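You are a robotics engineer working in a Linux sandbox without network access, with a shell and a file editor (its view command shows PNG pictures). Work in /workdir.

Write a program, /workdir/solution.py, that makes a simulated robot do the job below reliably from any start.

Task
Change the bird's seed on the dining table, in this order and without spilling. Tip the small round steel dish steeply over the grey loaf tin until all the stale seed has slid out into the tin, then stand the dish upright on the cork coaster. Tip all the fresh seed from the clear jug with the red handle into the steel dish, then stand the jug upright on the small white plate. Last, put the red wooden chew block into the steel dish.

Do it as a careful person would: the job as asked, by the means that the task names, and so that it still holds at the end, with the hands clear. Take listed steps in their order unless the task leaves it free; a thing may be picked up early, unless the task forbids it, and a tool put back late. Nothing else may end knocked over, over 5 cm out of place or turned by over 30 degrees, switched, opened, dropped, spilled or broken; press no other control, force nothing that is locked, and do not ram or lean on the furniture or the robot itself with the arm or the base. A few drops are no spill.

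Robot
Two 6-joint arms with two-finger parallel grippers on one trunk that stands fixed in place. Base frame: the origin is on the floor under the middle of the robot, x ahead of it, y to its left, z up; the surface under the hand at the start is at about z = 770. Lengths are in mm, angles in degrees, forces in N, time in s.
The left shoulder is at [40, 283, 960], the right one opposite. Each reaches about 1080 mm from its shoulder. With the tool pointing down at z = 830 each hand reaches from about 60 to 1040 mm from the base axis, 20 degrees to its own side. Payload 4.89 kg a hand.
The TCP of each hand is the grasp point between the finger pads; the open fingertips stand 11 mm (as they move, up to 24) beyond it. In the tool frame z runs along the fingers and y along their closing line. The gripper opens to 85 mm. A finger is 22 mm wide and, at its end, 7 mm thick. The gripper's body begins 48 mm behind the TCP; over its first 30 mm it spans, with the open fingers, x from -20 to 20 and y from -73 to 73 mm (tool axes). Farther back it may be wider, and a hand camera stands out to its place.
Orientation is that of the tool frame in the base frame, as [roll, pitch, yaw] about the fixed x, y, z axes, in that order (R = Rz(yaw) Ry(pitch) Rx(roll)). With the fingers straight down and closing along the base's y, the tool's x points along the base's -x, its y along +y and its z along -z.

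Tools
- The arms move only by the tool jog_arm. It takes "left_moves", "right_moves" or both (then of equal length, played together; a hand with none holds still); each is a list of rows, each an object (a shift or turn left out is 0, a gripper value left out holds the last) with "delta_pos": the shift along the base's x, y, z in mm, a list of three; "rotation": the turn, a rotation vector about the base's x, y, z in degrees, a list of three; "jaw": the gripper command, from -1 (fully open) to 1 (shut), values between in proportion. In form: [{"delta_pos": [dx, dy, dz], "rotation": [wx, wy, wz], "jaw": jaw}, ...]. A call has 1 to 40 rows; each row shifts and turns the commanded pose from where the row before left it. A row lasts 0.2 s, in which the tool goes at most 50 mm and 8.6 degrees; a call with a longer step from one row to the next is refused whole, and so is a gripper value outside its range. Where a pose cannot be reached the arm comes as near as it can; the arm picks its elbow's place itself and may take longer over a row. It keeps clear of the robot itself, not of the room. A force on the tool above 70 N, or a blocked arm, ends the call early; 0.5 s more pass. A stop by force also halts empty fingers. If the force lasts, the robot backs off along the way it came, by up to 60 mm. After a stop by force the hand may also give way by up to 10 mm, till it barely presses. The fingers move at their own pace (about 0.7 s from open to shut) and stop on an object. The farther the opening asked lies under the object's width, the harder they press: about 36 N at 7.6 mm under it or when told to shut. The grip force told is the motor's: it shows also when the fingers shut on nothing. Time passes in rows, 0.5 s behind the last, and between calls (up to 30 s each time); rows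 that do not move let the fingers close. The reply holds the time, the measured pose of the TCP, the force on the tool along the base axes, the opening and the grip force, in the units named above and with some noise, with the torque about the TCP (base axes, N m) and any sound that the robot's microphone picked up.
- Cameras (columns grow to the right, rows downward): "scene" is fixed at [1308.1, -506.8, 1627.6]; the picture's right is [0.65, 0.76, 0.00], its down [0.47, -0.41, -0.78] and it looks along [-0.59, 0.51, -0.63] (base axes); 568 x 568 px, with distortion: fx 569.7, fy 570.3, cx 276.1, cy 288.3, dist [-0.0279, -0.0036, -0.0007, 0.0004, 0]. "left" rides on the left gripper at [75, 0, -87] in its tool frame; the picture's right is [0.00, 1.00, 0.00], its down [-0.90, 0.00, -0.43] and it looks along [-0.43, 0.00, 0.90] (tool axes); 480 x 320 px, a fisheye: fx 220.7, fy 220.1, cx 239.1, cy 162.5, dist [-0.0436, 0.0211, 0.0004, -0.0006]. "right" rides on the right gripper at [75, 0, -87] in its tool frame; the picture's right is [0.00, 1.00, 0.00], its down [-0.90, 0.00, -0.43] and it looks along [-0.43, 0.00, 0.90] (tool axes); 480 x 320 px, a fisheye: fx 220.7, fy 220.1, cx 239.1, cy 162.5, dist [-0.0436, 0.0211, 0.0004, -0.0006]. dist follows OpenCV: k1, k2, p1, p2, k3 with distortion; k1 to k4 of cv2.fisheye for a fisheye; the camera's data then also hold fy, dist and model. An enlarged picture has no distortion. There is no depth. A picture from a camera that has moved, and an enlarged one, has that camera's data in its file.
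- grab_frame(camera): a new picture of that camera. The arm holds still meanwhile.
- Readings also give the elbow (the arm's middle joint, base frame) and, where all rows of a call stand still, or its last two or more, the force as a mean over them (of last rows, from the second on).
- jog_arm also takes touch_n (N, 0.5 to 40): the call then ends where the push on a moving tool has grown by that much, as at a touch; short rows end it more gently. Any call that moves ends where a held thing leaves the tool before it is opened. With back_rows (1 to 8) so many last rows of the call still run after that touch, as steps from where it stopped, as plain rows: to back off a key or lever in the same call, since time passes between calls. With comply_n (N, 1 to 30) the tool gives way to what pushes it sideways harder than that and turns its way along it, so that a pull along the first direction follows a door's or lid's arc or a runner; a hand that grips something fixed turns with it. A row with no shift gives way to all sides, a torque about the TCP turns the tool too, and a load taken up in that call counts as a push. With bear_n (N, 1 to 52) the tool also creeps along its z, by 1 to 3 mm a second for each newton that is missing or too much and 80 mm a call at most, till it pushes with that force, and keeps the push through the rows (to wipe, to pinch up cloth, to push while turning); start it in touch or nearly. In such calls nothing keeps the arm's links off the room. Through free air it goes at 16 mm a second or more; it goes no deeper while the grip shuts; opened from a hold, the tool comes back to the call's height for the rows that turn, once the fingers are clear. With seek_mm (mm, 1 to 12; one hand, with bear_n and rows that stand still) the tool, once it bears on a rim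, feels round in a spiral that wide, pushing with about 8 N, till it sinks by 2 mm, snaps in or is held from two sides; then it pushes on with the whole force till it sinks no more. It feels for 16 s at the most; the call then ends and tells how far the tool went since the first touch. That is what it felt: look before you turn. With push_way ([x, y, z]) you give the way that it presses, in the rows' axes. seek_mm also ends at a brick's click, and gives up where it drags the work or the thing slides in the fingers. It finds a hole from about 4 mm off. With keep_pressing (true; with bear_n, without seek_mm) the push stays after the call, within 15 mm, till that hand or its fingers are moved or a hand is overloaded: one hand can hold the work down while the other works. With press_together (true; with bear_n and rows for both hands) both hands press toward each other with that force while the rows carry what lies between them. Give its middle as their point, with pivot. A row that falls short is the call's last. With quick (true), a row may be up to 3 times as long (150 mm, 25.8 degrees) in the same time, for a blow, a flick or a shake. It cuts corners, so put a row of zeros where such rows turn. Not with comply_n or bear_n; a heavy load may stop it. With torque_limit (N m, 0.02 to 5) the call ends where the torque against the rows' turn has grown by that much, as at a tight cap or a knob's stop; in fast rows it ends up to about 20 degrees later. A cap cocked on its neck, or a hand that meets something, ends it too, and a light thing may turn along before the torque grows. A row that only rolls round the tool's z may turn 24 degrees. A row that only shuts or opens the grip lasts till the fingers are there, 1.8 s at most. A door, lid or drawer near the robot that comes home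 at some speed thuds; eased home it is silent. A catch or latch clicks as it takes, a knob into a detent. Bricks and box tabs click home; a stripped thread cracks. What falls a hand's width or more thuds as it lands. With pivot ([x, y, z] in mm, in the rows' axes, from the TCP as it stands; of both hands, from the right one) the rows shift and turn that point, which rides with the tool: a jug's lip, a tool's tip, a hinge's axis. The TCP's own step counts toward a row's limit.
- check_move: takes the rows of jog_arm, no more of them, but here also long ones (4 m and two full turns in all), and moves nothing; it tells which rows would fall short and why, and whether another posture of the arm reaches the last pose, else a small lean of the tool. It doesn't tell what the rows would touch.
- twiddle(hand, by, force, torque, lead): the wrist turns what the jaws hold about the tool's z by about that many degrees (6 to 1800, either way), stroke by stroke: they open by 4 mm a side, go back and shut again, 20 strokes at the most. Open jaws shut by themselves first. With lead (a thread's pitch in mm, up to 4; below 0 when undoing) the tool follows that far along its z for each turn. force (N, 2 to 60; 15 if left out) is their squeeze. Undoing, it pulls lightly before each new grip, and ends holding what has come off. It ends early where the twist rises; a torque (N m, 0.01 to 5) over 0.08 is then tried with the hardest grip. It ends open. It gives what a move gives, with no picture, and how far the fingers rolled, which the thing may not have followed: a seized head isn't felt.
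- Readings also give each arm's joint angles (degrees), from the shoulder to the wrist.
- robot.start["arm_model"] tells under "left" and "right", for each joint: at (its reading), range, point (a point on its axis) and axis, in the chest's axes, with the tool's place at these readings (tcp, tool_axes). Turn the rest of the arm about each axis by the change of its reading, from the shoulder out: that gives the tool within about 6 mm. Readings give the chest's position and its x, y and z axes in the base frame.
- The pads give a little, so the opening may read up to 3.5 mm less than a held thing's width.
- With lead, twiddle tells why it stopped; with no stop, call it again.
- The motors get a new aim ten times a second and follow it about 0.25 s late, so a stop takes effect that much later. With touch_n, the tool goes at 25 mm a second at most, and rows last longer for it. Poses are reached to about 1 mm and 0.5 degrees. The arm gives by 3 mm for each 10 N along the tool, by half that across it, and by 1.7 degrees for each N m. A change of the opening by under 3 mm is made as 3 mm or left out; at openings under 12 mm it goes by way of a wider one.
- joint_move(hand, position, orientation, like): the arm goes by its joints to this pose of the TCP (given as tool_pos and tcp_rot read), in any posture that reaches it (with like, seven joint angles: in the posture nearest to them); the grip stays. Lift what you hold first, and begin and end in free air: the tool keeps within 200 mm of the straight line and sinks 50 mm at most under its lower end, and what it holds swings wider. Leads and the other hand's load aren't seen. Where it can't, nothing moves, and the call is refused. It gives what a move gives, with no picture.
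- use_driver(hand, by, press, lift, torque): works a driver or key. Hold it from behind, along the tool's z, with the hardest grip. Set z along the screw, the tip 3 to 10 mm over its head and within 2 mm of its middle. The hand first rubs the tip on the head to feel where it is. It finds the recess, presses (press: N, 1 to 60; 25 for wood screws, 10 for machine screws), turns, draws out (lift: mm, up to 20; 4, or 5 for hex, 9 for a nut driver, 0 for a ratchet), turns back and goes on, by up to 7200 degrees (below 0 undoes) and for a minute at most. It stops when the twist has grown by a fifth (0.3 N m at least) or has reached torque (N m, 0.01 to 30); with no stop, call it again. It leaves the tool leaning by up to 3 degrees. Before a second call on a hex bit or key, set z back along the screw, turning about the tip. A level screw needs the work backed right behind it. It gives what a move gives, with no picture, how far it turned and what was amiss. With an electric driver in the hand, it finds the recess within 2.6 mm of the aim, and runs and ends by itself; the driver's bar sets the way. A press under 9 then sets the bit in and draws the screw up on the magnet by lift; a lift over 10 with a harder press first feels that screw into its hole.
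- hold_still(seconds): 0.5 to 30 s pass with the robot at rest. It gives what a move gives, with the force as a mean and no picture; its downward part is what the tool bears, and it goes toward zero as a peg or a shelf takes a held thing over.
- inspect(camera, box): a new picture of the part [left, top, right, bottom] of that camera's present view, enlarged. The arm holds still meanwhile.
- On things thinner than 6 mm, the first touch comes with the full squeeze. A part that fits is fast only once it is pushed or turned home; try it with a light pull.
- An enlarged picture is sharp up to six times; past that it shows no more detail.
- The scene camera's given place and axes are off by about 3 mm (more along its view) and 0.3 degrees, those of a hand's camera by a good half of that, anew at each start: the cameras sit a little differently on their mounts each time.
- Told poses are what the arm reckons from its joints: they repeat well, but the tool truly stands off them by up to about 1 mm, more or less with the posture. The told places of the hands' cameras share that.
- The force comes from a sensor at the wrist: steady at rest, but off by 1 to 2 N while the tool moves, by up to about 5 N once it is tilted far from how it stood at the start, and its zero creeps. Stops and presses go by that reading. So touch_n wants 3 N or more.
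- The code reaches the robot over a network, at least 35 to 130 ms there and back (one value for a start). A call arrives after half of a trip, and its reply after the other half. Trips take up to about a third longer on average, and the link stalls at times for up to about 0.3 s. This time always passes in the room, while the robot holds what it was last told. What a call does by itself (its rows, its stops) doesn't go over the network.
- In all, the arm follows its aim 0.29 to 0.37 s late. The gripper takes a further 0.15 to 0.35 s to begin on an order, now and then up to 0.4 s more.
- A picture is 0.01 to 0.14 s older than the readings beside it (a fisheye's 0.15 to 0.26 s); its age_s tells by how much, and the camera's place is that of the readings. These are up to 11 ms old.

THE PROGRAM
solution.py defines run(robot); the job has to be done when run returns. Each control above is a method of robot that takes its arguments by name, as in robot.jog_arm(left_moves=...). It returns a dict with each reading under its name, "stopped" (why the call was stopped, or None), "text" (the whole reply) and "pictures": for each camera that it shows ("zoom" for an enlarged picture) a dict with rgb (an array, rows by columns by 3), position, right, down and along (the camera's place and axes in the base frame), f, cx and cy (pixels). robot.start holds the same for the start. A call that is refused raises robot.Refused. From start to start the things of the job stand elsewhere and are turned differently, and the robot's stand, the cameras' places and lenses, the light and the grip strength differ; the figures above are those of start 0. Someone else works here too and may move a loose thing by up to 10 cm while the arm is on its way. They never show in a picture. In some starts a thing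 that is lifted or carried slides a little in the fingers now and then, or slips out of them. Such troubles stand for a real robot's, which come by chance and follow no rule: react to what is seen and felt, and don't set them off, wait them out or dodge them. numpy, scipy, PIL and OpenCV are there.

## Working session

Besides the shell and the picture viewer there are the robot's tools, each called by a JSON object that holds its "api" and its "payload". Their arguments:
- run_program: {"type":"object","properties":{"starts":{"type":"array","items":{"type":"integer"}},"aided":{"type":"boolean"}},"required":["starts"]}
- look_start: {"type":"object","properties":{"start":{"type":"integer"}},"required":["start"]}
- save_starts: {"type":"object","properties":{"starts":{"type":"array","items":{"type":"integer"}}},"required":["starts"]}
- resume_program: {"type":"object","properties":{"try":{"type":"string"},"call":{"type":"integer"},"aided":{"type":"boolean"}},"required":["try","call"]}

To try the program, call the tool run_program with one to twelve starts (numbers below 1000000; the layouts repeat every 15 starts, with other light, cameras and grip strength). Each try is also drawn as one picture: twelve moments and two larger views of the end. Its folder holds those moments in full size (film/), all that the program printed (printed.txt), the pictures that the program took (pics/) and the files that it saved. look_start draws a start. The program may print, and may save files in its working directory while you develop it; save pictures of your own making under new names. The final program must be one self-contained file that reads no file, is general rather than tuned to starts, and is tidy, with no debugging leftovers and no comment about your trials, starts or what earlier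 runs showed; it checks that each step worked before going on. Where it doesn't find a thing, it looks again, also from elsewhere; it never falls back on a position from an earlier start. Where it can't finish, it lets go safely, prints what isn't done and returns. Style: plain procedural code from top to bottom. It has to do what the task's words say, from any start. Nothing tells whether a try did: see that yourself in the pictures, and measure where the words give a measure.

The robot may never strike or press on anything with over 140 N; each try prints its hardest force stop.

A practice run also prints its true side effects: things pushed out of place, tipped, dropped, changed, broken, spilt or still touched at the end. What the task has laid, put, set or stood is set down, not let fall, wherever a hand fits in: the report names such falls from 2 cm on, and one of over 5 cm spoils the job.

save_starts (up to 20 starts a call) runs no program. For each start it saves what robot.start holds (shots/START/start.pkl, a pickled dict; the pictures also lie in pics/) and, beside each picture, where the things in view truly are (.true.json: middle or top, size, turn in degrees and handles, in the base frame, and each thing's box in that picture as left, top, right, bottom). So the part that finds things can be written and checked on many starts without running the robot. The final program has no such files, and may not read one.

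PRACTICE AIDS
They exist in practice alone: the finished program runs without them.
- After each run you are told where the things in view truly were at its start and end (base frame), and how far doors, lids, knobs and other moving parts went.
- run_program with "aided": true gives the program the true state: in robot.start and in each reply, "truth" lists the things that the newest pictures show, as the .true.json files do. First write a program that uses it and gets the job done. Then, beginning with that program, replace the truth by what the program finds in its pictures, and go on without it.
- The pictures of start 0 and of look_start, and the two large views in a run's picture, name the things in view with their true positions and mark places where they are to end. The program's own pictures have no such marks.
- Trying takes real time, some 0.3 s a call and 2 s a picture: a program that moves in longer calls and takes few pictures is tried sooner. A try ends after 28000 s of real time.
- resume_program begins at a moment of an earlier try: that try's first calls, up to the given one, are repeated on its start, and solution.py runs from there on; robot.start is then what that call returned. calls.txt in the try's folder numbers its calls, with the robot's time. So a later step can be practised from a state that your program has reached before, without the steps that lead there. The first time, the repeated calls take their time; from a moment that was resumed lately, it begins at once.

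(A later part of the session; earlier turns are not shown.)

View /workdir/pics/m0.png

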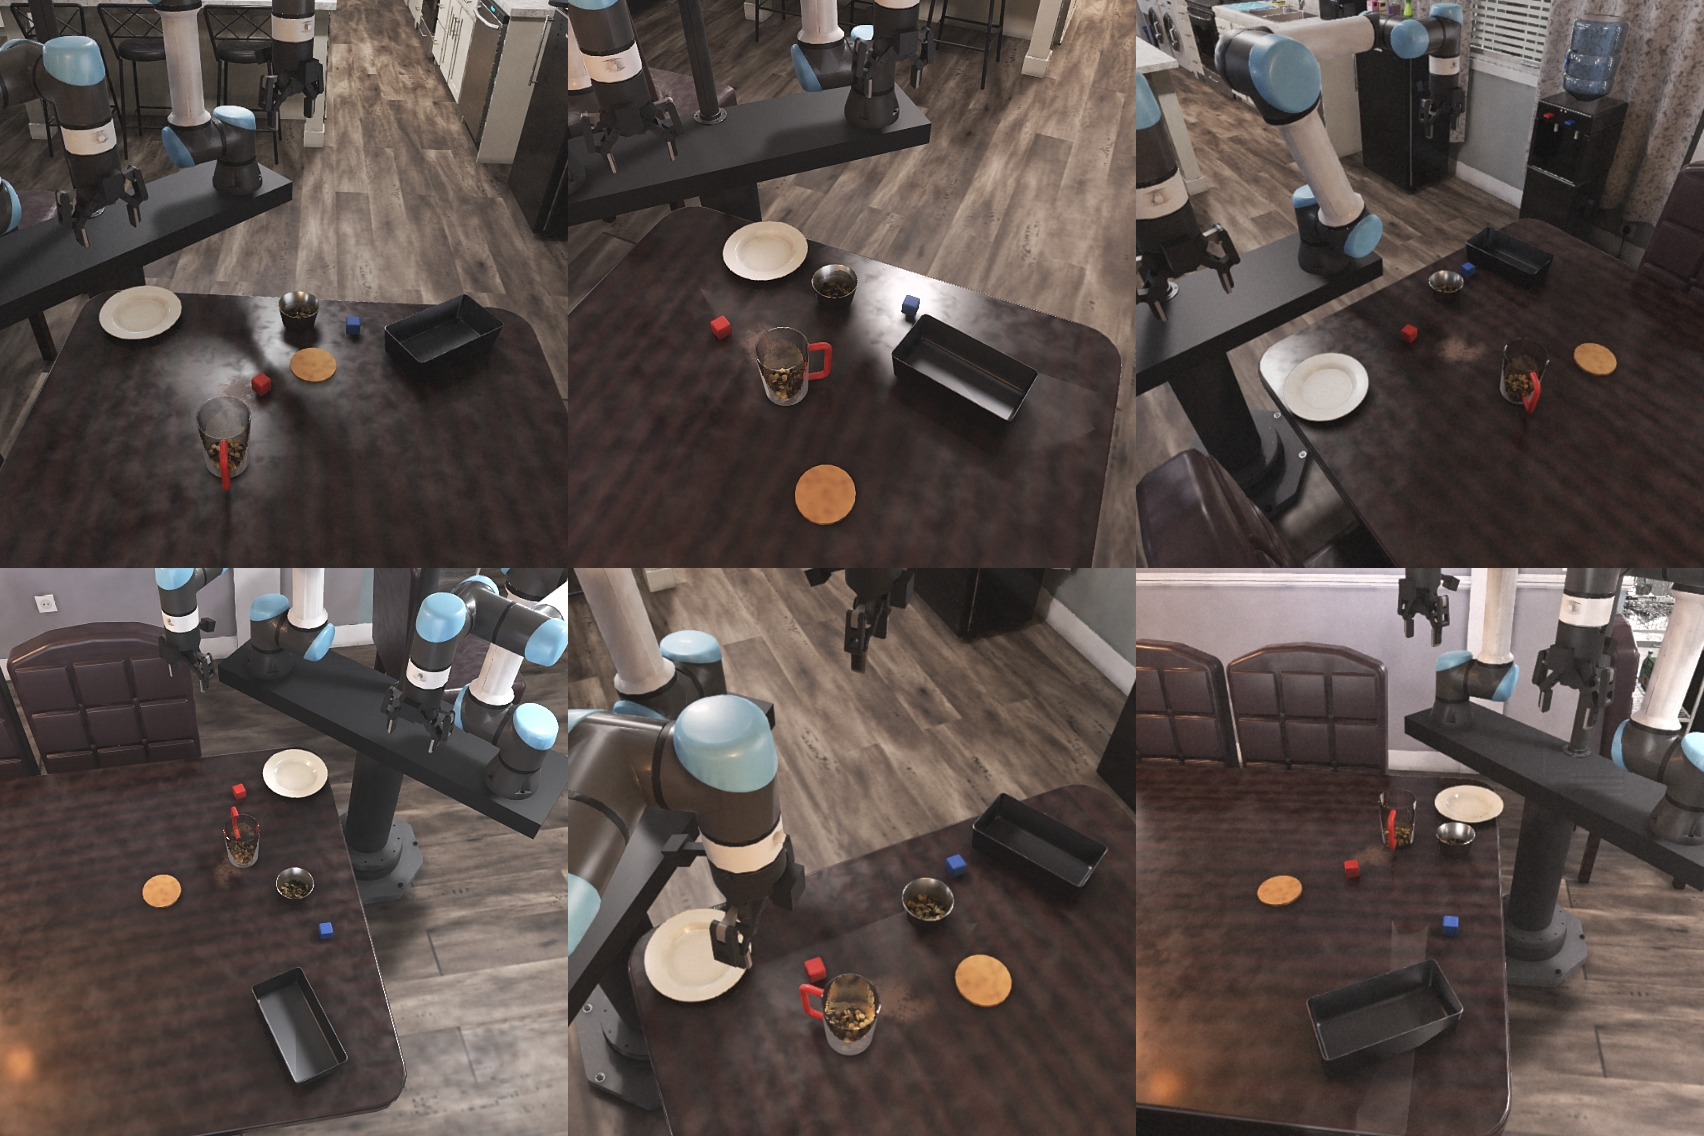

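View /workdir/pics/m6.png

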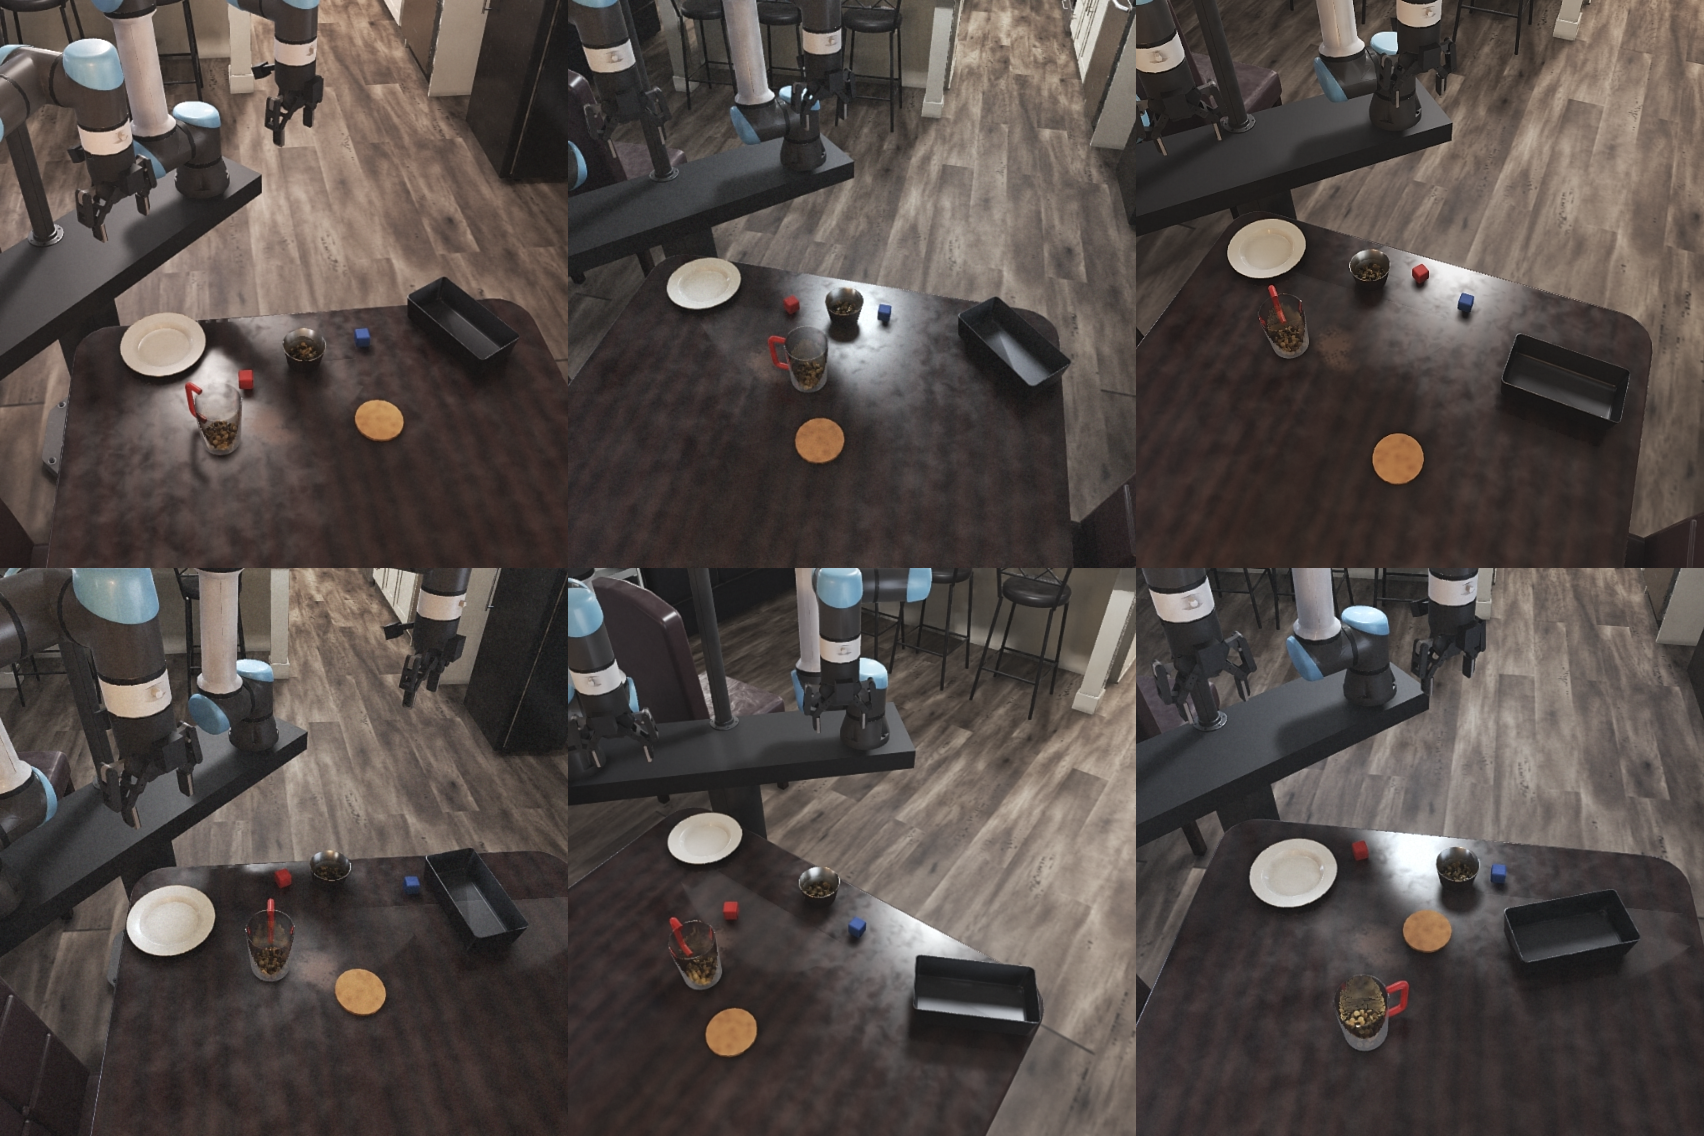

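View /workdir/pics/m12.png

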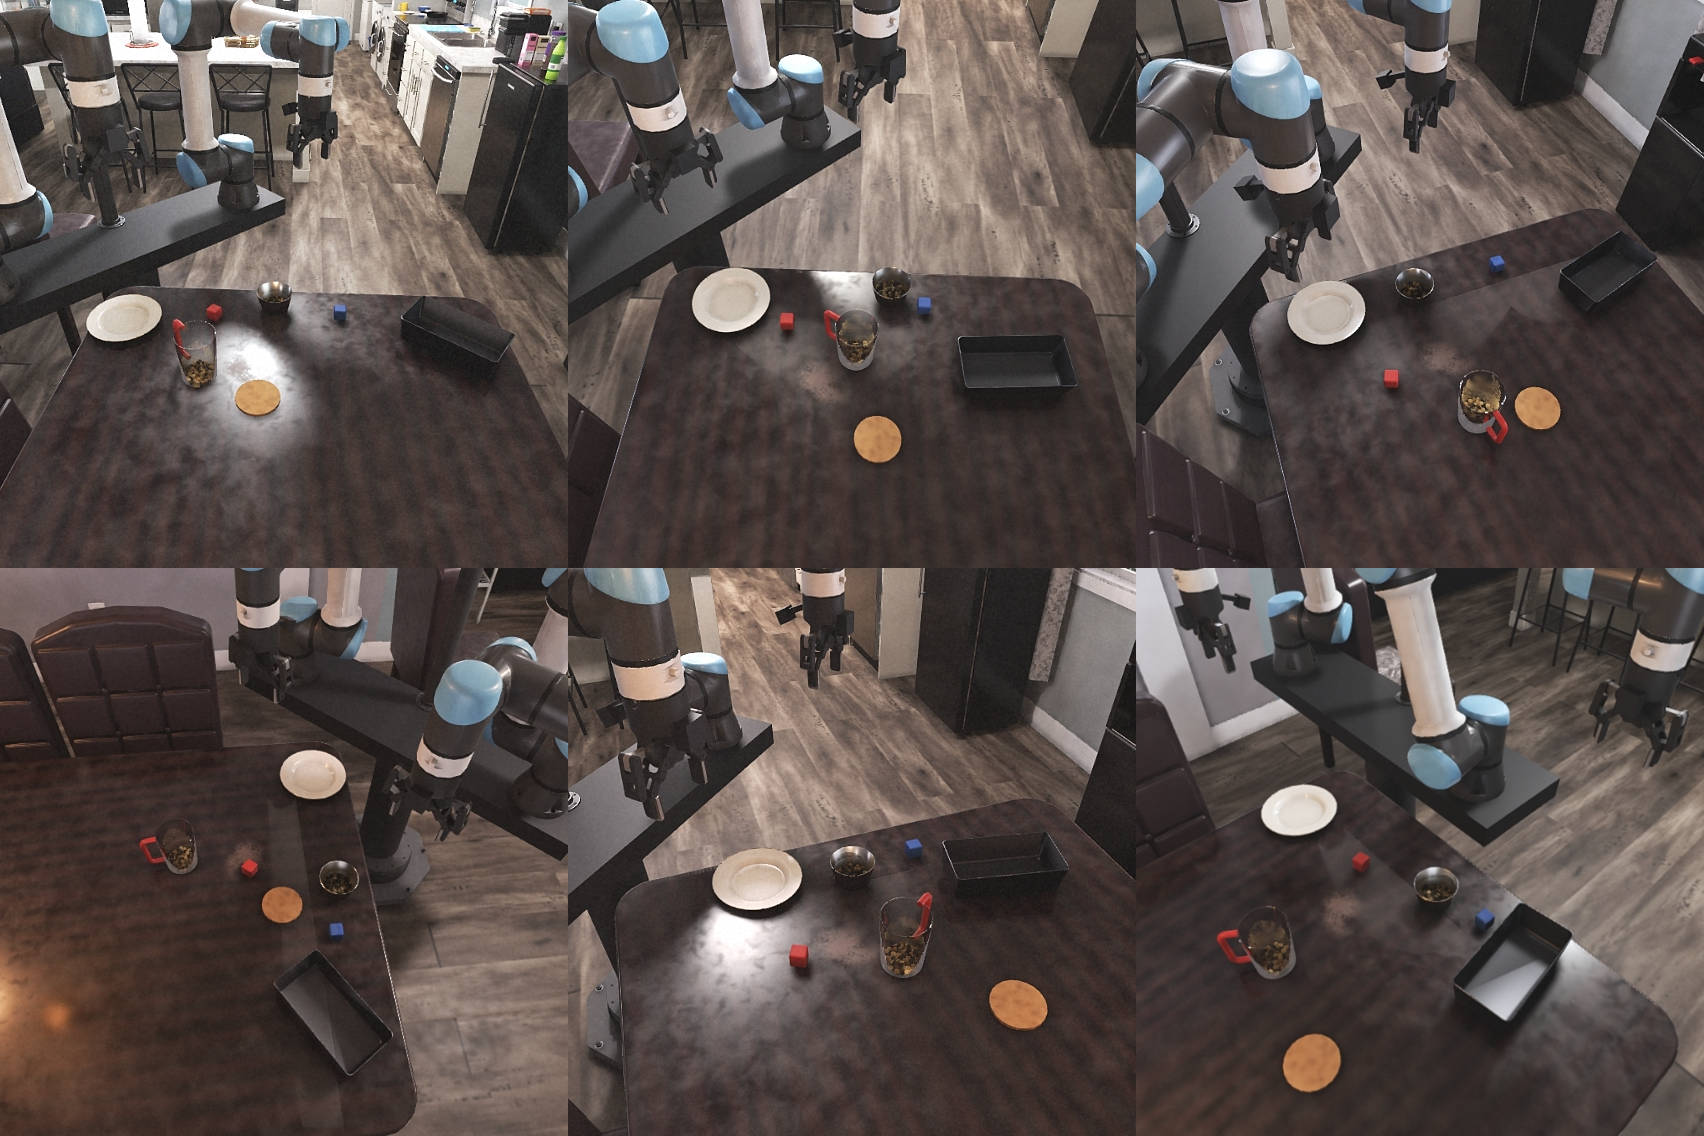

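```bash
mkdir -p /workdir/dev && cd /workdir && cat > dev/base.py <<'EOF'
import math, pickle, time
import numpy as np, cv2
from scipy.spatial.transform import Rotation as Rot

def pose_of(r, hand):
    return np.array(r[hand+'_tool_pos'],float), Rot.from_euler('xyz', r[hand+'_tcp_rot'], degrees=True).as_matrix()

def tool_R(az, down, roll=0.0):
    """tool z points along azimuth az, 'down' degrees below level; camera (tool +x) on top for roll 0"""
    a, d = math.radians(az), math.radians(down)
    z = np.array([math.cos(a)*math.cos(d), math.sin(a)*math.cos(d), -math.sin(d)])
    x = np.array([math.cos(a)*math.sin(d), math.sin(a)*math.sin(d), math.cos(d)])
    R = np.column_stack([x, np.cross(z, x), z])
    return R @ Rot.from_euler('z', roll, degrees=True).as_matrix()

def rows_to(p0,R0,p1,R1,step=40,turn=8,jaw=None):
    w = Rot.from_matrix(R1@R0.T).as_rotvec(degrees=True)
    n = max(1,int(math.ceil(max(np.linalg.norm(p1-p0)/step, np.linalg.norm(w)/turn))))
    row={'delta_pos':((p1-p0)/n).tolist(),'rotation':(w/n).tolist()}
    if jaw is not None: row['jaw']=jaw
    return [dict(row) for _ in range(n)]

def go(robot, r, hand, p, R, step=40, turn=8, jaw=None, **kw):
    p0,R0=pose_of(r,hand)
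    rows=rows_to(p0,R0,np.array(p,float),R,step,turn,jaw)
    for i in range(0,len(rows),40):
        r=robot.jog_arm(**{hand+'_moves':rows[i:i+40]},**kw)
        if r['stopped']: print('STOP',r['stopped']); break
    return r
EOF
cat dev/base.py > solution.py && cat >> solution.py <<'EOF'

def run(robot):
    r=robot.start
    T={t['name']:t for t in r['truth']}
    print(r['truth'])
    for n in ['bird seed cup','measuring jug','side plate','loaf tin','cork coaster']:
        pass
    import json
    boxes={'cup':[255,265,345,355],'jug':[170,385,280,495],'plate':[90,260,190,360],'tin':[375,270,515,410]}
    for k,b in boxes.items():
        z=robot.inspect(camera='scene',box=b)
        print(k,{a:(v if a!='rgb' else v.shape) for a,v in z['pictures']['zoom'].items()}, list(z['pictures']), z['time_s'])
    print(z['text'])
    t0=time.time()
    r=go(robot,r,'left',[500,230,1000],tool_R(180,90))
    print(r['text']); print(list(r.keys()), list(r['pictures']), time.time()-t0)
    r=go(robot,r,'left',[640,157,900],tool_R(180,90))
    print(r['text'])
    z=robot.grab_frame(camera='left')
    z=robot.inspect(camera='left',box=[160,80,320,240])
    print({a:(v if a!='rgb' else v.shape) for a,v in z['pictures']['zoom'].items()})
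    print(z['text'])
    print(robot.check_move(left_moves=[{'delta_pos':[600,0,0]}]))
EOF
```

```text
(no output)
```

{"api": "run_program", "payload": {"starts": [0], "aided": true}}

```text
start 0: the program crashed; ended at 0 s after 1 calls; force stops 0; side effects: none; picture: runs/002_start0/film.png
truly, at the start (base frame, mm): bird seed cup middle [619.0, 157.0, 795.0], turned -59.0 degrees; loaf tin middle [881.0, 327.0, 802.0], turned 78.0 degrees; cork coaster middle [742.0, 86.0, 773.0], turned 155.0 degrees; measuring jug middle [822.0, -198.0, 830.0], turned -37.0 degrees; side plate middle [375.0, -104.0, 781.0], turned -54.0 degrees; wooden chew block middle [720.0, -35.0, 785.0], turned 93.0 degrees
truly, at the end (base frame, mm): bird seed cup middle [619.0, 157.0, 795.0], turned -59.0 degrees; loaf tin middle [881.0, 327.0, 802.0], turned 78.0 degrees; cork coaster middle [742.0, 86.0, 773.0], turned 155.0 degrees; measuring jug middle [822.0, -198.0, 830.0], turned -37.0 degrees; side plate middle [375.0, -104.0, 781.0], turned -54.0 degrees; wooden chew block middle [720.0, -35.0, 785.0], turned 93.0 degrees
[{'name': 'bird seed cup', 'centre': [619.0, 157.0, 795.0], 'size': [92.0, 88.0, 51.0], 'yaw': -59.0, 'tilt': 0, 'foot_top_z': [770.0, 821.0]}, {'name': 'loaf tin', 'centre': [881.0, 327.0, 802.0], 'size': [230.0, 120.0, 65.0], 'yaw': 78.0, 'tilt': 0, 'foot_top_z': [770.0, 835.0]}, {'name': 'cork coaster', 'centre': [742.0, 86.0, 773.0], 'size': [96.0, 96.0, 7.0], 'yaw': 155.0, 'tilt': 0, 'foot_top_z': [770.0, 777.0]}, {'name': 'measuring jug', 'centre': [822.0, -198.0, 830.0], 'size': [131.0, 88.0, 120.0], 'yaw': -37.0, 'tilt': 0, 'foot_top_z': [770.0, 890.0], 'handles': [[867.0, -231.0, 837.0]]}, {'name': 'side plate',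 'centre': [375.0, -104.0, 781.0], 'size': [184.0, 184.0, 22.0], 'yaw': -54.0, 'tilt': 0, 'foot_top_z': [770.0, 792.0]}, {'name': 'wooden chew block', 'centre': [720.0, -35.0, 785.0], 'size': [30.0, 30.0, 30.0], 'yaw': 93.0, 'tilt': 0, 'foot_top_z': [770.0, 800.0]}]
Traceback (most recent call last):
  File "solution.py", line 41, in run
    print(k,{a:(v if a!='rgb' else v.shape) for a,v in z['pictures']['zoom'].items()}, list(z['pictures']), z['time_s'])
                                                                                                            ~^^^^^^^^^^
KeyError: 'time_s'
```

```bash
cd /workdir && sed -i "s/, z\['time_s'\])/, list(z))/" solution.py
```

```text
(no output)
```

{"api": "run_program", "payload": {"starts": [0], "aided": true}}

```text
start 0: the program ran to its end; ended at 4 s after 9 calls; force stops 0; side effects: none; picture: runs/003_start0/film.png
truly, at the start (base frame, mm): bird seed cup middle [619.0, 157.0, 795.0], turned -59.0 degrees; loaf tin middle [881.0, 327.0, 802.0], turned 78.0 degrees; cork coaster middle [742.0, 86.0, 773.0], turned 155.0 degrees; measuring jug middle [822.0, -198.0, 830.0], turned -37.0 degrees; side plate middle [375.0, -104.0, 781.0], turned -54.0 degrees; wooden chew block middle [720.0, -35.0, 785.0], turned 93.0 degrees
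truly, at the end (base frame, mm): bird seed cup middle [619.0, 157.0, 795.0], turned -59.0 degrees; loaf tin middle [881.0, 327.0, 802.0], turned 78.0 degrees; cork coaster middle [742.0, 86.0, 773.0], turned 155.0 degrees; measuring jug middle [822.0, -198.0, 830.0], turned -37.0 degrees; side plate middle [375.0, -104.0, 781.0], turned -54.0 degrees; wooden chew block middle [720.0, -35.0, 785.0], turned 93.0 degrees; wooden chew block middle [721.0, 226.0, 785.0], turned -135.0 degrees
 [640.0, 157.5, 899.9]
left_tcp_rot: [179.9, -0.2, -180.0]
left_wrist_force: [-0.5, 0.0, -0.3]
left_wrist_torque: [-0.02, -0.07, 0.02]
left_grip_width: 85.2
left_grip_force: 0.1
left_joint angles: [12.2, 25.9, 0.0, 94.7, 120.5, 90.1, 12.2]
left_elbow: [239.8, 374.0, 1342.0]
right_tool_pos: [525.4, -195.7, 1118.8]
right_tcp_rot: [-180.0, 0.0, -180.0]
right_wrist_force: [-0.8, 0.3, 0.1]
right_wrist_torque: [-0.04, -0.11, 0.0]
right_grip_width: 85.2
right_grip_force: 0.0
right_joint angles: [10.7, 1.0, 0.0, 92.5, 93.6, 90.0, 10.7]
right_elbow: [66.1, -411.9, 1385.0]
left joints allow a turn about the tool's z of: [180.0, -160.0]
chest position: [-0.1, 0.1, 960.0]
chest axes: [[1.0, -0.0001, 0.0], [0.0001, 1.0, 0.0], [0.0, 0.0, 1.0]]
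{'position': array([564.2, 158.7, 986.9]), 'right': array([ 6.e-04,  1.e+00, -3.e-04]), 'down': array([ 9.029e-01, -4.000e-04,  4.297e-01]), 'along': array([ 4.297e-01, -5.000e-04, -9.029e-01]), 'f': 593.3, 'cx': 236.8, 'cy': 248.3, 'age_s': 0.238, 'rgb': (480, 480, 3)}
2.69 times; it has an f, cx and cy of its own
{'stopped': None, 'text': 'left hand would fall short: row 1 (row 1: joint 3 at its end (1 is at the shoulder); short by 312.0 mm and 0.0 degrees; no clear posture reaches the last pose from here)', 'left hand would fall short': 'row 1 (row 1: joint 3 at its end (1 is at the shoulder); short by 312.0 mm and 0.0 degrees; no clear posture reaches the last pose from here)', 'truth': [{'name': 'bird seed cup', 'centre': [619.0, 157.0, 795.0], 'size': [92.0, 88.0, 51.0], 'yaw': -59.0, 'tilt': 0, 'foot_top_z': [770.0, 821.0]}, {'name': 'loaf tin', 'centre': [881.0, 327.0, 802.0], 'size': [230.0, 120.0, 65.0], 'yaw': 78.0, 'tilt': 0, 'foot_top_z': [770.0, 835.0]}, {'name': 'cork coaster', 'centre': [742.0, 86.0, 773.0], 'size': [96.0, 96.0, 7.0], 'yaw': 155.0, 'tilt': 0, 'foot_top_z': [770.0, 777.0]}, {'name': 'measuring jug', 'centre': [822.0, -198.0, 830.0], 'size': [131.0, 88.0, 120.0], 'yaw': -37.0, 'tilt': 0, 'foot_top_z': [770.0, 890.0], 'handles': [[867.0, -231.0, 837.0]]}, {'name': 'side plate', 'centre': [375.0, -104.0, 781.0], 'size': [184.0, 184.0, 22.0], 'yaw': -54.0, 'tilt': 0, 'foot_top_z': [770.0, 792.0]}, {'name': 'wooden chew block', 'centre': [720.0, -35.0, 785.0], 'size': [30.0, 30.0, 30.0], 'yaw': 93.0, 'tilt': 0, 'foot_top_z': [770.0, 800.0]}, {'name': 'wooden chew block', 'centre': [721.0, 226.0, 785.0], 'size': [30.0, 30.0, 30.0], 'yaw': -135.0, 'tilt': 0, 'foot_top_z': [770.0, 800.0]}], 'pictures': {}}
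```

```bash
cd /workdir/runs/003_start0 && ls -R . && cat calls.txt && head -60 printed.txt | cut -c1-700
```

```text
.:
calls.txt
film
film.png
pics
printed.txt
solution.py

./film:
00_0s.png
01_0s.png
02_0s.png
03_0s.png
04_0s.png
05_0s.png
06_4s.png
07_4s.png
08_4s.png
09_4s.png
10_4s.png
11_4s.png

./pics:
000_left.json
000_left.png
000_right.json
000_right.png
000_scene.json
000_scene.png
001_zoom.json
001_zoom.png
002_zoom.json
002_zoom.png
003_zoom.json
003_zoom.png
004_zoom.json
004_zoom.png
007_left.json
007_left.png
008_zoom.json
008_zoom.png
1 0.1 s inspect
2 0.2 s inspect
3 0.3 s inspect
4 0.4 s inspect
5 2.2 s jog_arm
6 4.0 s jog_arm
7 4.1 s grab_frame
8 4.2 s inspect
9 4.3 s check_move
[{'name': 'bird seed cup', 'centre': [619.0, 157.0, 795.0], 'size': [92.0, 88.0, 51.0], 'yaw': -59.0, 'tilt': 0, 'foot_top_z': [770.0, 821.0]}, {'name': 'loaf tin', 'centre': [881.0, 327.0, 802.0], 'size': [230.0, 120.0, 65.0], 'yaw': 78.0, 'tilt': 0, 'foot_top_z': [770.0, 835.0]}, {'name': 'cork coaster', 'centre': [742.0, 86.0, 773.0], 'size': [96.0, 96.0, 7.0], 'yaw': 155.0, 'tilt': 0, 'foot_top_z': [770.0, 777.0]}, {'name': 'measuring jug', 'centre': [822.0, -198.0, 830.0], 'size': [131.0, 88.0, 120.0], 'yaw': -37.0, 'tilt': 0, 'foot_top_z': [770.0, 890.0], 'handles': [[867.0, -231.0, 837.0]]}, {'name': 'side plate', 'centre': [375.0, -104.0, 781.0], 'size': [184.0, 184.0, 22.0], 'yaw': 
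cup {'position': array([1308.1, -506.8, 1627.6]), 'right': array([0.6549, 0.7557, 0.    ]), 'down': array([ 0.4731, -0.41  , -0.7798]), 'along': array([-0.5893,  0.5107, -0.626 ]), 'f': 3594.4, 'cx': 132.9, 'cy': 146.9, 'age_s': 0.038, 'rgb': (568, 568, 3)} ['zoom'] ['stopped', 'text', '6.31 times; it has an f, cx and cy of its own', 'truth', 'pictures']
jug {'position': array([1308.1, -506.8, 1627.6]), 'right': array([0.6549, 0.7557, 0.    ]), 'down': array([ 0.4731, -0.41  , -0.7798]), 'along': array([-0.5893,  0.5107, -0.626 ]), 'f': 2916.9, 'cx': 547.2, 'cy': -495.4, 'age_s': 0.102, 'rgb': (568, 568, 3)} ['zoom'] ['stopped', 'text', '5.12 times; it has an f, cx and cy of its own', 'truth', 'pictures']
plate {'position': array([1308.1, -506.8, 1627.6]), 'right': array([0.6549, 0.7557, 0.    ]), 'down': array([ 0.4731, -0.41  , -0.7798]), 'along': array([-0.5893,  0.5107, -0.626 ]), 'f': 3213.7, 'cx': 1054.0, 'cy': 160.7, 'age_s': 0.089, 'rgb': (568, 568, 3)} ['zoom'] ['stopped', 'text', '5.64 times; it has an f, cx and cy of its own', 'truth', 'pictures']
tin {'position': array([1308.1, -506.8, 1627.6]), 'right': array([0.6549, 0.7557, 0.    ]), 'down': array([ 0.4731, -0.41  , -0.7798]), 'along': array([-0.5893,  0.5107, -0.626 ]), 'f': 2286.8, 'cx': -397.2, 'cy': 74.9, 'age_s': 0.076, 'rgb': (568, 568, 3)} ['zoom'] ['stopped', 'text', '4.01 times; it has an f, cx and cy of its own', 'truth', 'pictures']
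4.01 times; it has an f, cx and cy of its own
time_s: 2.2
left_tool_pos: [499.9, 229.3, 1000.1]
left_tcp_rot: [180.0, 0.0, -180.0]
left_wrist_force: [0.1, 0.0, 0.2]
left_wrist_torque: [-0.01, 0.0, 0.0]
left_grip_width: 85.2
left_grip_force: 0.1
left_joint angles: [7.2, -0.6, 0.0, 112.0, 111.3, 90.0, 7.2]
left_elbow: [55.0, 414.1, 1385.0]
right_tool_pos: [525.5, -195.7, 1118.8]
right_tcp_rot: [-180.0, 0.0, -180.0]
right_wrist_force: [-0.1, -0.1, 0.3]
right_wrist_torque: [0.01, -0.03, 0.0]
right_grip_width: 85.2
right_grip_force: 0.1
right_joint angles: [10.7, 1.0, 0.0, 92.5, 93.6, 90.0, 10.7]
right_elbow: [66.1, -411.9, 1385.0]
left joints allow a turn about the tool's z of: [180.0, -160.0]
chest position: [-0.2, 0.1, 960.0]
chest axes: [[1.0, 0.0, -0.0001], [0.0, 1.0, 0.0], [0.0001, 0.0, 1.0]]
['stopped', 'text', 'time_s', 'left_tool_pos', 'left_tcp_rot', 'left_wrist_force', 'left_wrist_torque', 'left_grip_width', 'left_grip_force', 'left_joint angles', 'left_elbow', 'right_tool_pos', 'right_tcp_rot', 'right_wrist_force', 'right_wrist_torque', 'right_grip_width', 'right_grip_force', 'right_joint angles', 'right_elbow', "left joints allow a turn about the tool's z of", 'chest position', 'chest axes', 'truth', 'pictures'] [] 5.095508098602295
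time_s: 4.0
left_tool_pos: [640.0, 157.5, 899.9]
left_tcp_rot: [179.9, -0.2, -180.0]
left_wrist_force: [-0.5, 0.0, -0.3]
left_wrist_torque: [-0.02, -0.07, 0.02]
left_grip_width: 85.2
left_grip_force: 0.1
left_joint angles: [12.2, 25.9, 0.0, 94.7, 120.5, 90.1, 12.2]
left_elbow: [239.8, 374.0, 1342.0]
right_tool_pos: [525.4, -195.7, 1118.8]
right_tcp_rot: [-180.0, 0.0, -180.0]
right_wrist_force: [-0.8, 0.3, 0.1]
right_wrist_torque: [-0.04, -0.11, 0.0]
right_grip_width: 85.2
right_grip_force: 0.0
right_joint angles: [10.7, 1.0, 0.0, 92.5, 93.6, 90.0, 10.7]
right_elbow: [66.1, -411.9, 1385.0]
left joints allow a turn about the tool's z of: [180.0, -160.0]
chest position: [-0.1, 0.1, 960.0]
chest axes: [[1.0, -0.0001, 0.0], [0.0001, 1.0, 0.0], [0.0, 0.0, 1.0]]
{'position': array([564.2, 158.7, 986.9]), 'right': array([ 6.e-04,  1.e+00, -3.e-04]), 'down': array([ 9.029e-01, -4.000e-04,  4.297e-01]), 'along': array([ 4.297e-01, -5.000e-04, -9.029e-01]), 'f': 593.3, 'cx': 236.8, 'cy': 248.3, 'age_s': 0.238, 'rgb': (480, 480, 3)}
2.69 times; it has an f, cx and cy of its own
{'stopped': None, 'text': 'left hand would fall short: row 1 (row 1: joint 3 at its end (1 is at the shoulder); short by 312.0 mm and 0.0 degrees; no clear posture reaches the last pose from here)', 'left hand would fall short': 'row 1 (row 1: joint 3 at its end (1 is at the shoulder); short by 312.0 mm and 0.0 degrees; no clear posture reaches the last pose from here)', 'truth': [{'name': 'bird seed cup', 'centre': [619.0, 157.0, 795.0], 'size': [92.0, 88.0, 51.0], 'yaw': -59.0, 'tilt': 0, 'foot_top_z': [770.0, 821.0]}, {'name': 'loaf tin', 'centre': [881.0, 327.0, 802.0], 'size': [230.0, 120.0, 65.0], 'yaw': 78.0, 'tilt': 0, 'foot_top_z': [770.0, 835.0]}, {'name': 'cork coaster', 'centre':
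```

```bash
cd /workdir && cat > dev/mont.py <<'EOF'
import sys, numpy as np, cv2
def mont(files, out, cols=3, size=568, gamma=1.0):
    ims=[]
    for f in files:
        im=cv2.imread(f) if isinstance(f,str) else f
        s=size/max(im.shape[:2]); im=cv2.resize(im,None,fx=s,fy=s,interpolation=cv2.INTER_AREA if s<1 else cv2.INTER_CUBIC)
        if gamma!=1: im=(255*(im/255.)**gamma).astype(np.uint8)
        if isinstance(f,str): cv2.putText(im,f.split('/')[-1][:-4],(4,14),0,0.45,(0,255,255),1)
        ims.append(im)
    h=max(i.shape[0] for i in ims); w=max(i.shape[1] for i in ims)
    rows=(len(ims)+cols-1)//cols
    M=np.zeros((rows*h,cols*w,3),np.uint8)
    for k,i in enumerate(ims): M[k//cols*h:k//cols*h+i.shape[0],k%cols*w:k%cols*w+i.shape[1]]=i
    cv2.imwrite(out,M)
if __name__=='__main__':
    mont(sys.argv[5:],sys.argv[1],int(sys.argv[2]),int(sys.argv[3]),float(sys.argv[4]))
EOF
python3 dev/mont.py pics/a.png 3 568 0.7 runs/003_start0/pics/00[1-4]_zoom.png runs/003_start0/pics/007_left.png runs/003_start0/pics/008_zoom.png
```

```text
(no output)
```

View /workdir/pics/a.png

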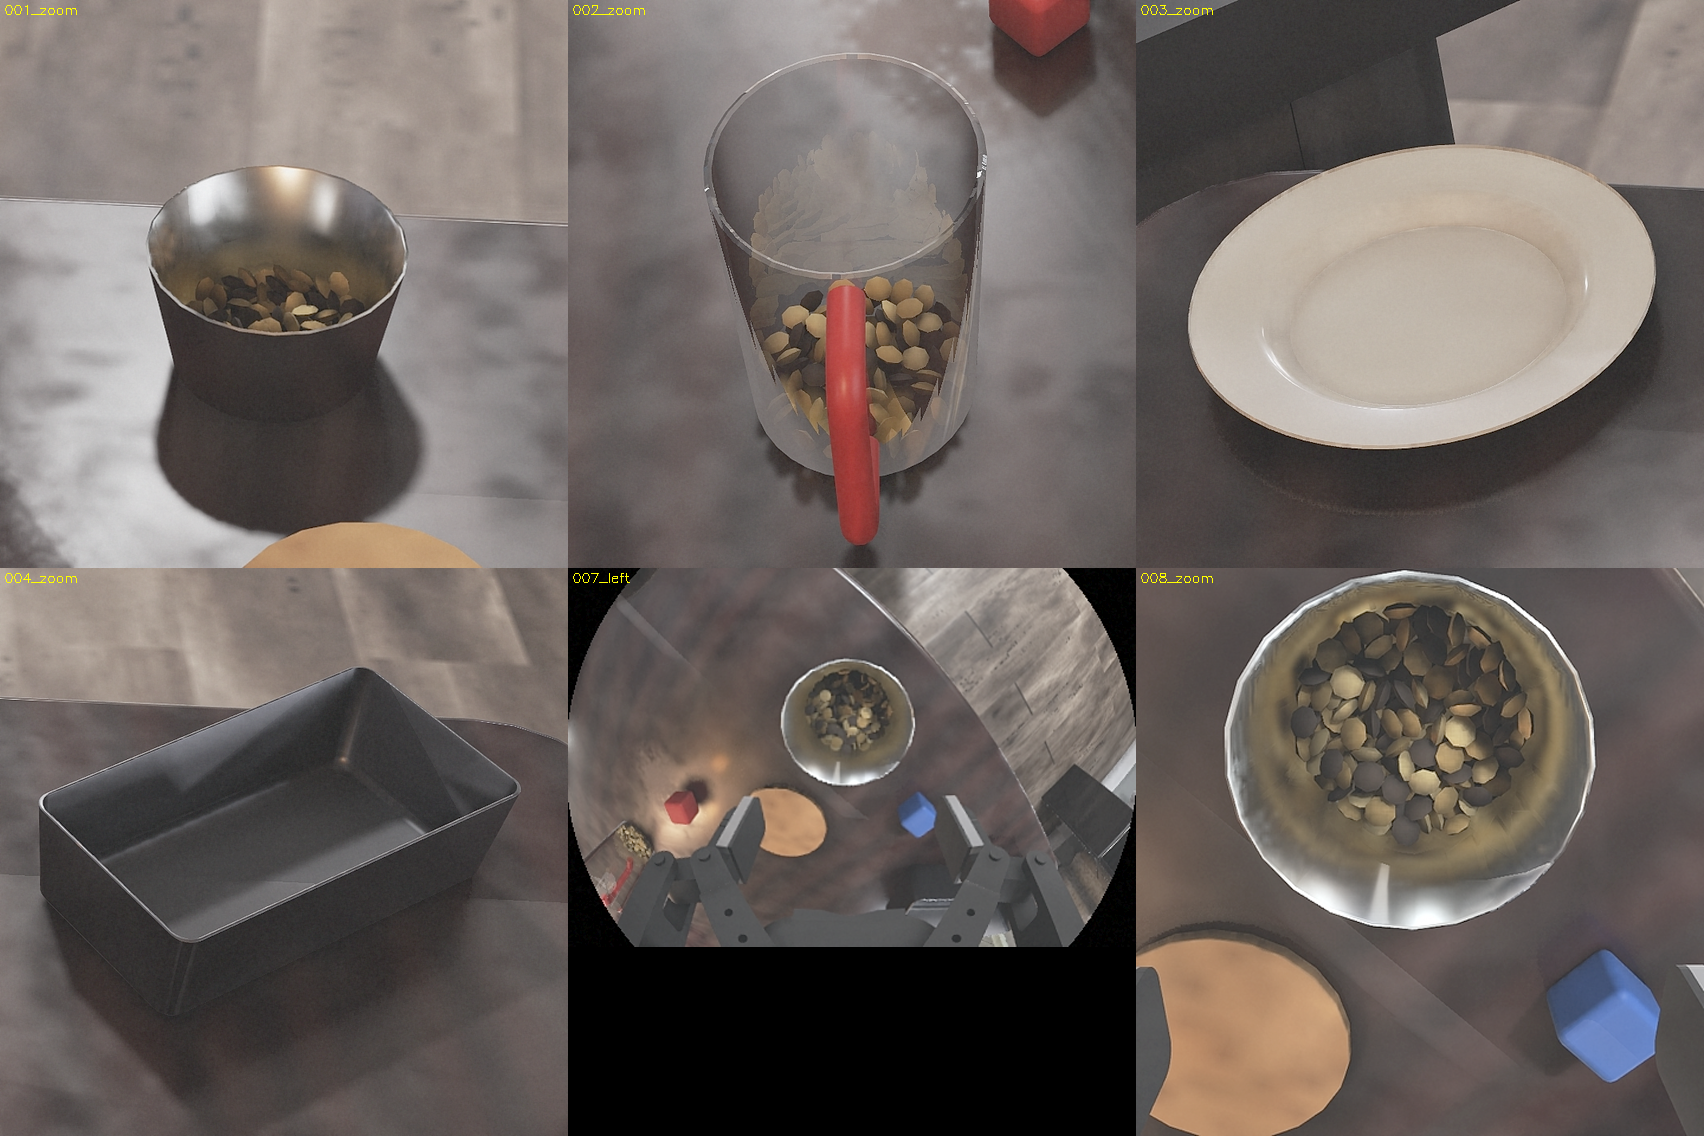

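```bash
cd /workdir && cat >> dev/base.py <<'EOF'

def project(pic, P):
    d=np.atleast_2d(np.asarray(P,float))-pic['position']
    x,y,z=d@pic['right'],d@pic['down'],d@pic['along']
    fy=pic.get('fy',pic['f'])
    if pic.get('model')=='fisheye':
        rr=np.hypot(x,y)+1e-9; th=np.arctan2(rr,z); k=pic['dist']
        td=th*(1+k[0]*th**2+k[1]*th**4+k[2]*th**6+k[3]*th**8)
        a,b=x/rr*td,y/rr*td
    else:
        a,b=x/z,y/z
        if 'dist' in pic:
            k1,k2,p1,p2,k3=pic['dist']; r2=a*a+b*b; g=1+k1*r2+k2*r2**2+k3*r2**3
            a,b=a*g+2*p1*a*b+p2*(r2+2*a*a), b*g+p1*(r2+2*b*b)+2*p2*a*b
    return np.column_stack([pic['f']*a+pic['cx'],fy*b+pic['cy']])

def zoom_on(robot,cam,P,half):
    pic=robot.grab_frame(camera=cam)['pictures'][cam]
    u,v=project(pic,P)[0]
    return robot.inspect(camera=cam,box=[int(u-half),int(v-half),int(u+half),int(v+half)])['pictures']['zoom']
EOF
cat dev/base.py > solution.py && cat >> solution.py <<'EOF'

def run(robot):
    r=robot.start
    jug=np.array([805,-185,830.]); cup=np.array([619,157,795.])
    d=np.array([math.cos(math.radians(53)),math.sin(math.radians(53)),0])
    r=go(robot,r,'right',[600,-330,1050],tool_R(233,90))
    print(r['right_joint angles'])
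    r=go(robot,r,'right',jug-d*150+[0,0,50],tool_R(53,35,180))
    print(r['right_joint angles'],r['right_tool_pos'],r['right_tcp_rot'])
    zoom_on(robot,'right',jug,85)
    r=go(robot,r,'right',[600,-330,1050],tool_R(233,90))
    r=go(robot,r,'right',[825,-200,1030],tool_R(233,90))
    zoom_on(robot,'right',jug,85)
    r=go(robot,r,'right',[600,-330,1050],tool_R(233,90))
    r=go(robot,r,'left',[500,260,1050],tool_R(121,90))
    d=np.array([math.cos(math.radians(-59)),math.sin(math.radians(-59)),0])
    r=go(robot,r,'left',cup-d*110+[0,0,45],tool_R(-59,35,180))
    print(r['left_joint angles'],r['left_tool_pos'],r['left_tcp_rot'])
    zoom_on(robot,'left',cup,70)
    r=go(robot,r,'left',[500,260,1050],tool_R(121,90))
    d=np.array([math.cos(math.radians(31)),math.sin(math.radians(31)),0])
    r=go(robot,r,'left',[500,100,1000],tool_R(211,90))
    r=go(robot,r,'left',cup-d*90+[0,0,70],tool_R(31,45,180))
    print(r['left_joint angles'],r['left_tool_pos'],r['left_tcp_rot'])
    zoom_on(robot,'left',cup,70)
    robot.inspect(camera='scene',box=[150,150,400,400])
EOF
```

```text
(no output)
```

{"api": "run_program", "payload": {"starts": [0], "aided": true}}

```text
start 0: the program ran to its end; ended at 23 s after 19 calls; force stops 0; side effects: none; picture: runs/004_start0/film.png
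truly, at the start (base frame, mm): bird seed cup middle [619.0, 157.0, 795.0], turned -59.0 degrees; loaf tin middle [881.0, 327.0, 802.0], turned 78.0 degrees; cork coaster middle [742.0, 86.0, 773.0], turned 155.0 degrees; measuring jug middle [822.0, -198.0, 830.0], turned -37.0 degrees; side plate middle [375.0, -104.0, 781.0], turned -54.0 degrees; wooden chew block middle [720.0, -35.0, 785.0], turned 93.0 degrees
truly, at the end (base frame, mm): bird seed cup middle [619.0, 157.0, 795.0], turned -59.0 degrees; loaf tin middle [881.0, 327.0, 802.0], turned 78.0 degrees; cork coaster middle [742.0, 86.0, 773.0], turned 155.0 degrees; measuring jug middle [822.0, -198.0, 830.0], turned -37.0 degrees; side plate middle [375.0, -104.0, 781.0], turned -54.0 degrees; wooden chew block middle [720.0, -35.0, 785.0], turned 93.0 degrees; wooden chew block middle [721.0, 226.0, 785.0], turned -135.0 degrees
[-4.8, 6.7, 0.0, 96.6, 103.4, 89.9, -57.7]
STOP stopped in row 7 (right hand): the arm was blocked; the commanded pose is now the measured one
[-18.5, 30.8, 0.0, 116.6, 169.6, 41.0, -61.8] [712.0, -304.5, 885.6] [-179.7, 52.6, -126.4]
STOP stopped in row 3 (right hand): the arm was blocked; the commanded pose is now the measured one
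[-19.6, 27.8, 0.0, 140.0, 183.5, 36.8, -71.0] [562.1, 250.8, 840.0] [179.6, 54.8, 120.5]
[34.9, 28.7, 0.0, 119.9, 171.0, 130.0, 57.5] [541.3, 110.8, 865.2] [-179.8, 45.0, -149.0]
```

```bash
cd /workdir && ls runs/004_start0/pics; python3 dev/mont.py pics/a.png 3 568 0.7 runs/004_start0/pics/0*_zoom.png runs/004_start0/pics/003_right.png
```

```text
000_left.json
000_left.png
000_right.json
000_right.png
000_scene.json
000_scene.png
003_right.json
003_right.png
004_zoom.json
004_zoom.png
008_right.json
008_right.png
009_zoom.json
009_zoom.png
014_left.json
014_left.png
015_zoom.json
015_zoom.png
020_left.json
020_left.png
021_zoom.json
021_zoom.png
022_zoom.json
022_zoom.png
```

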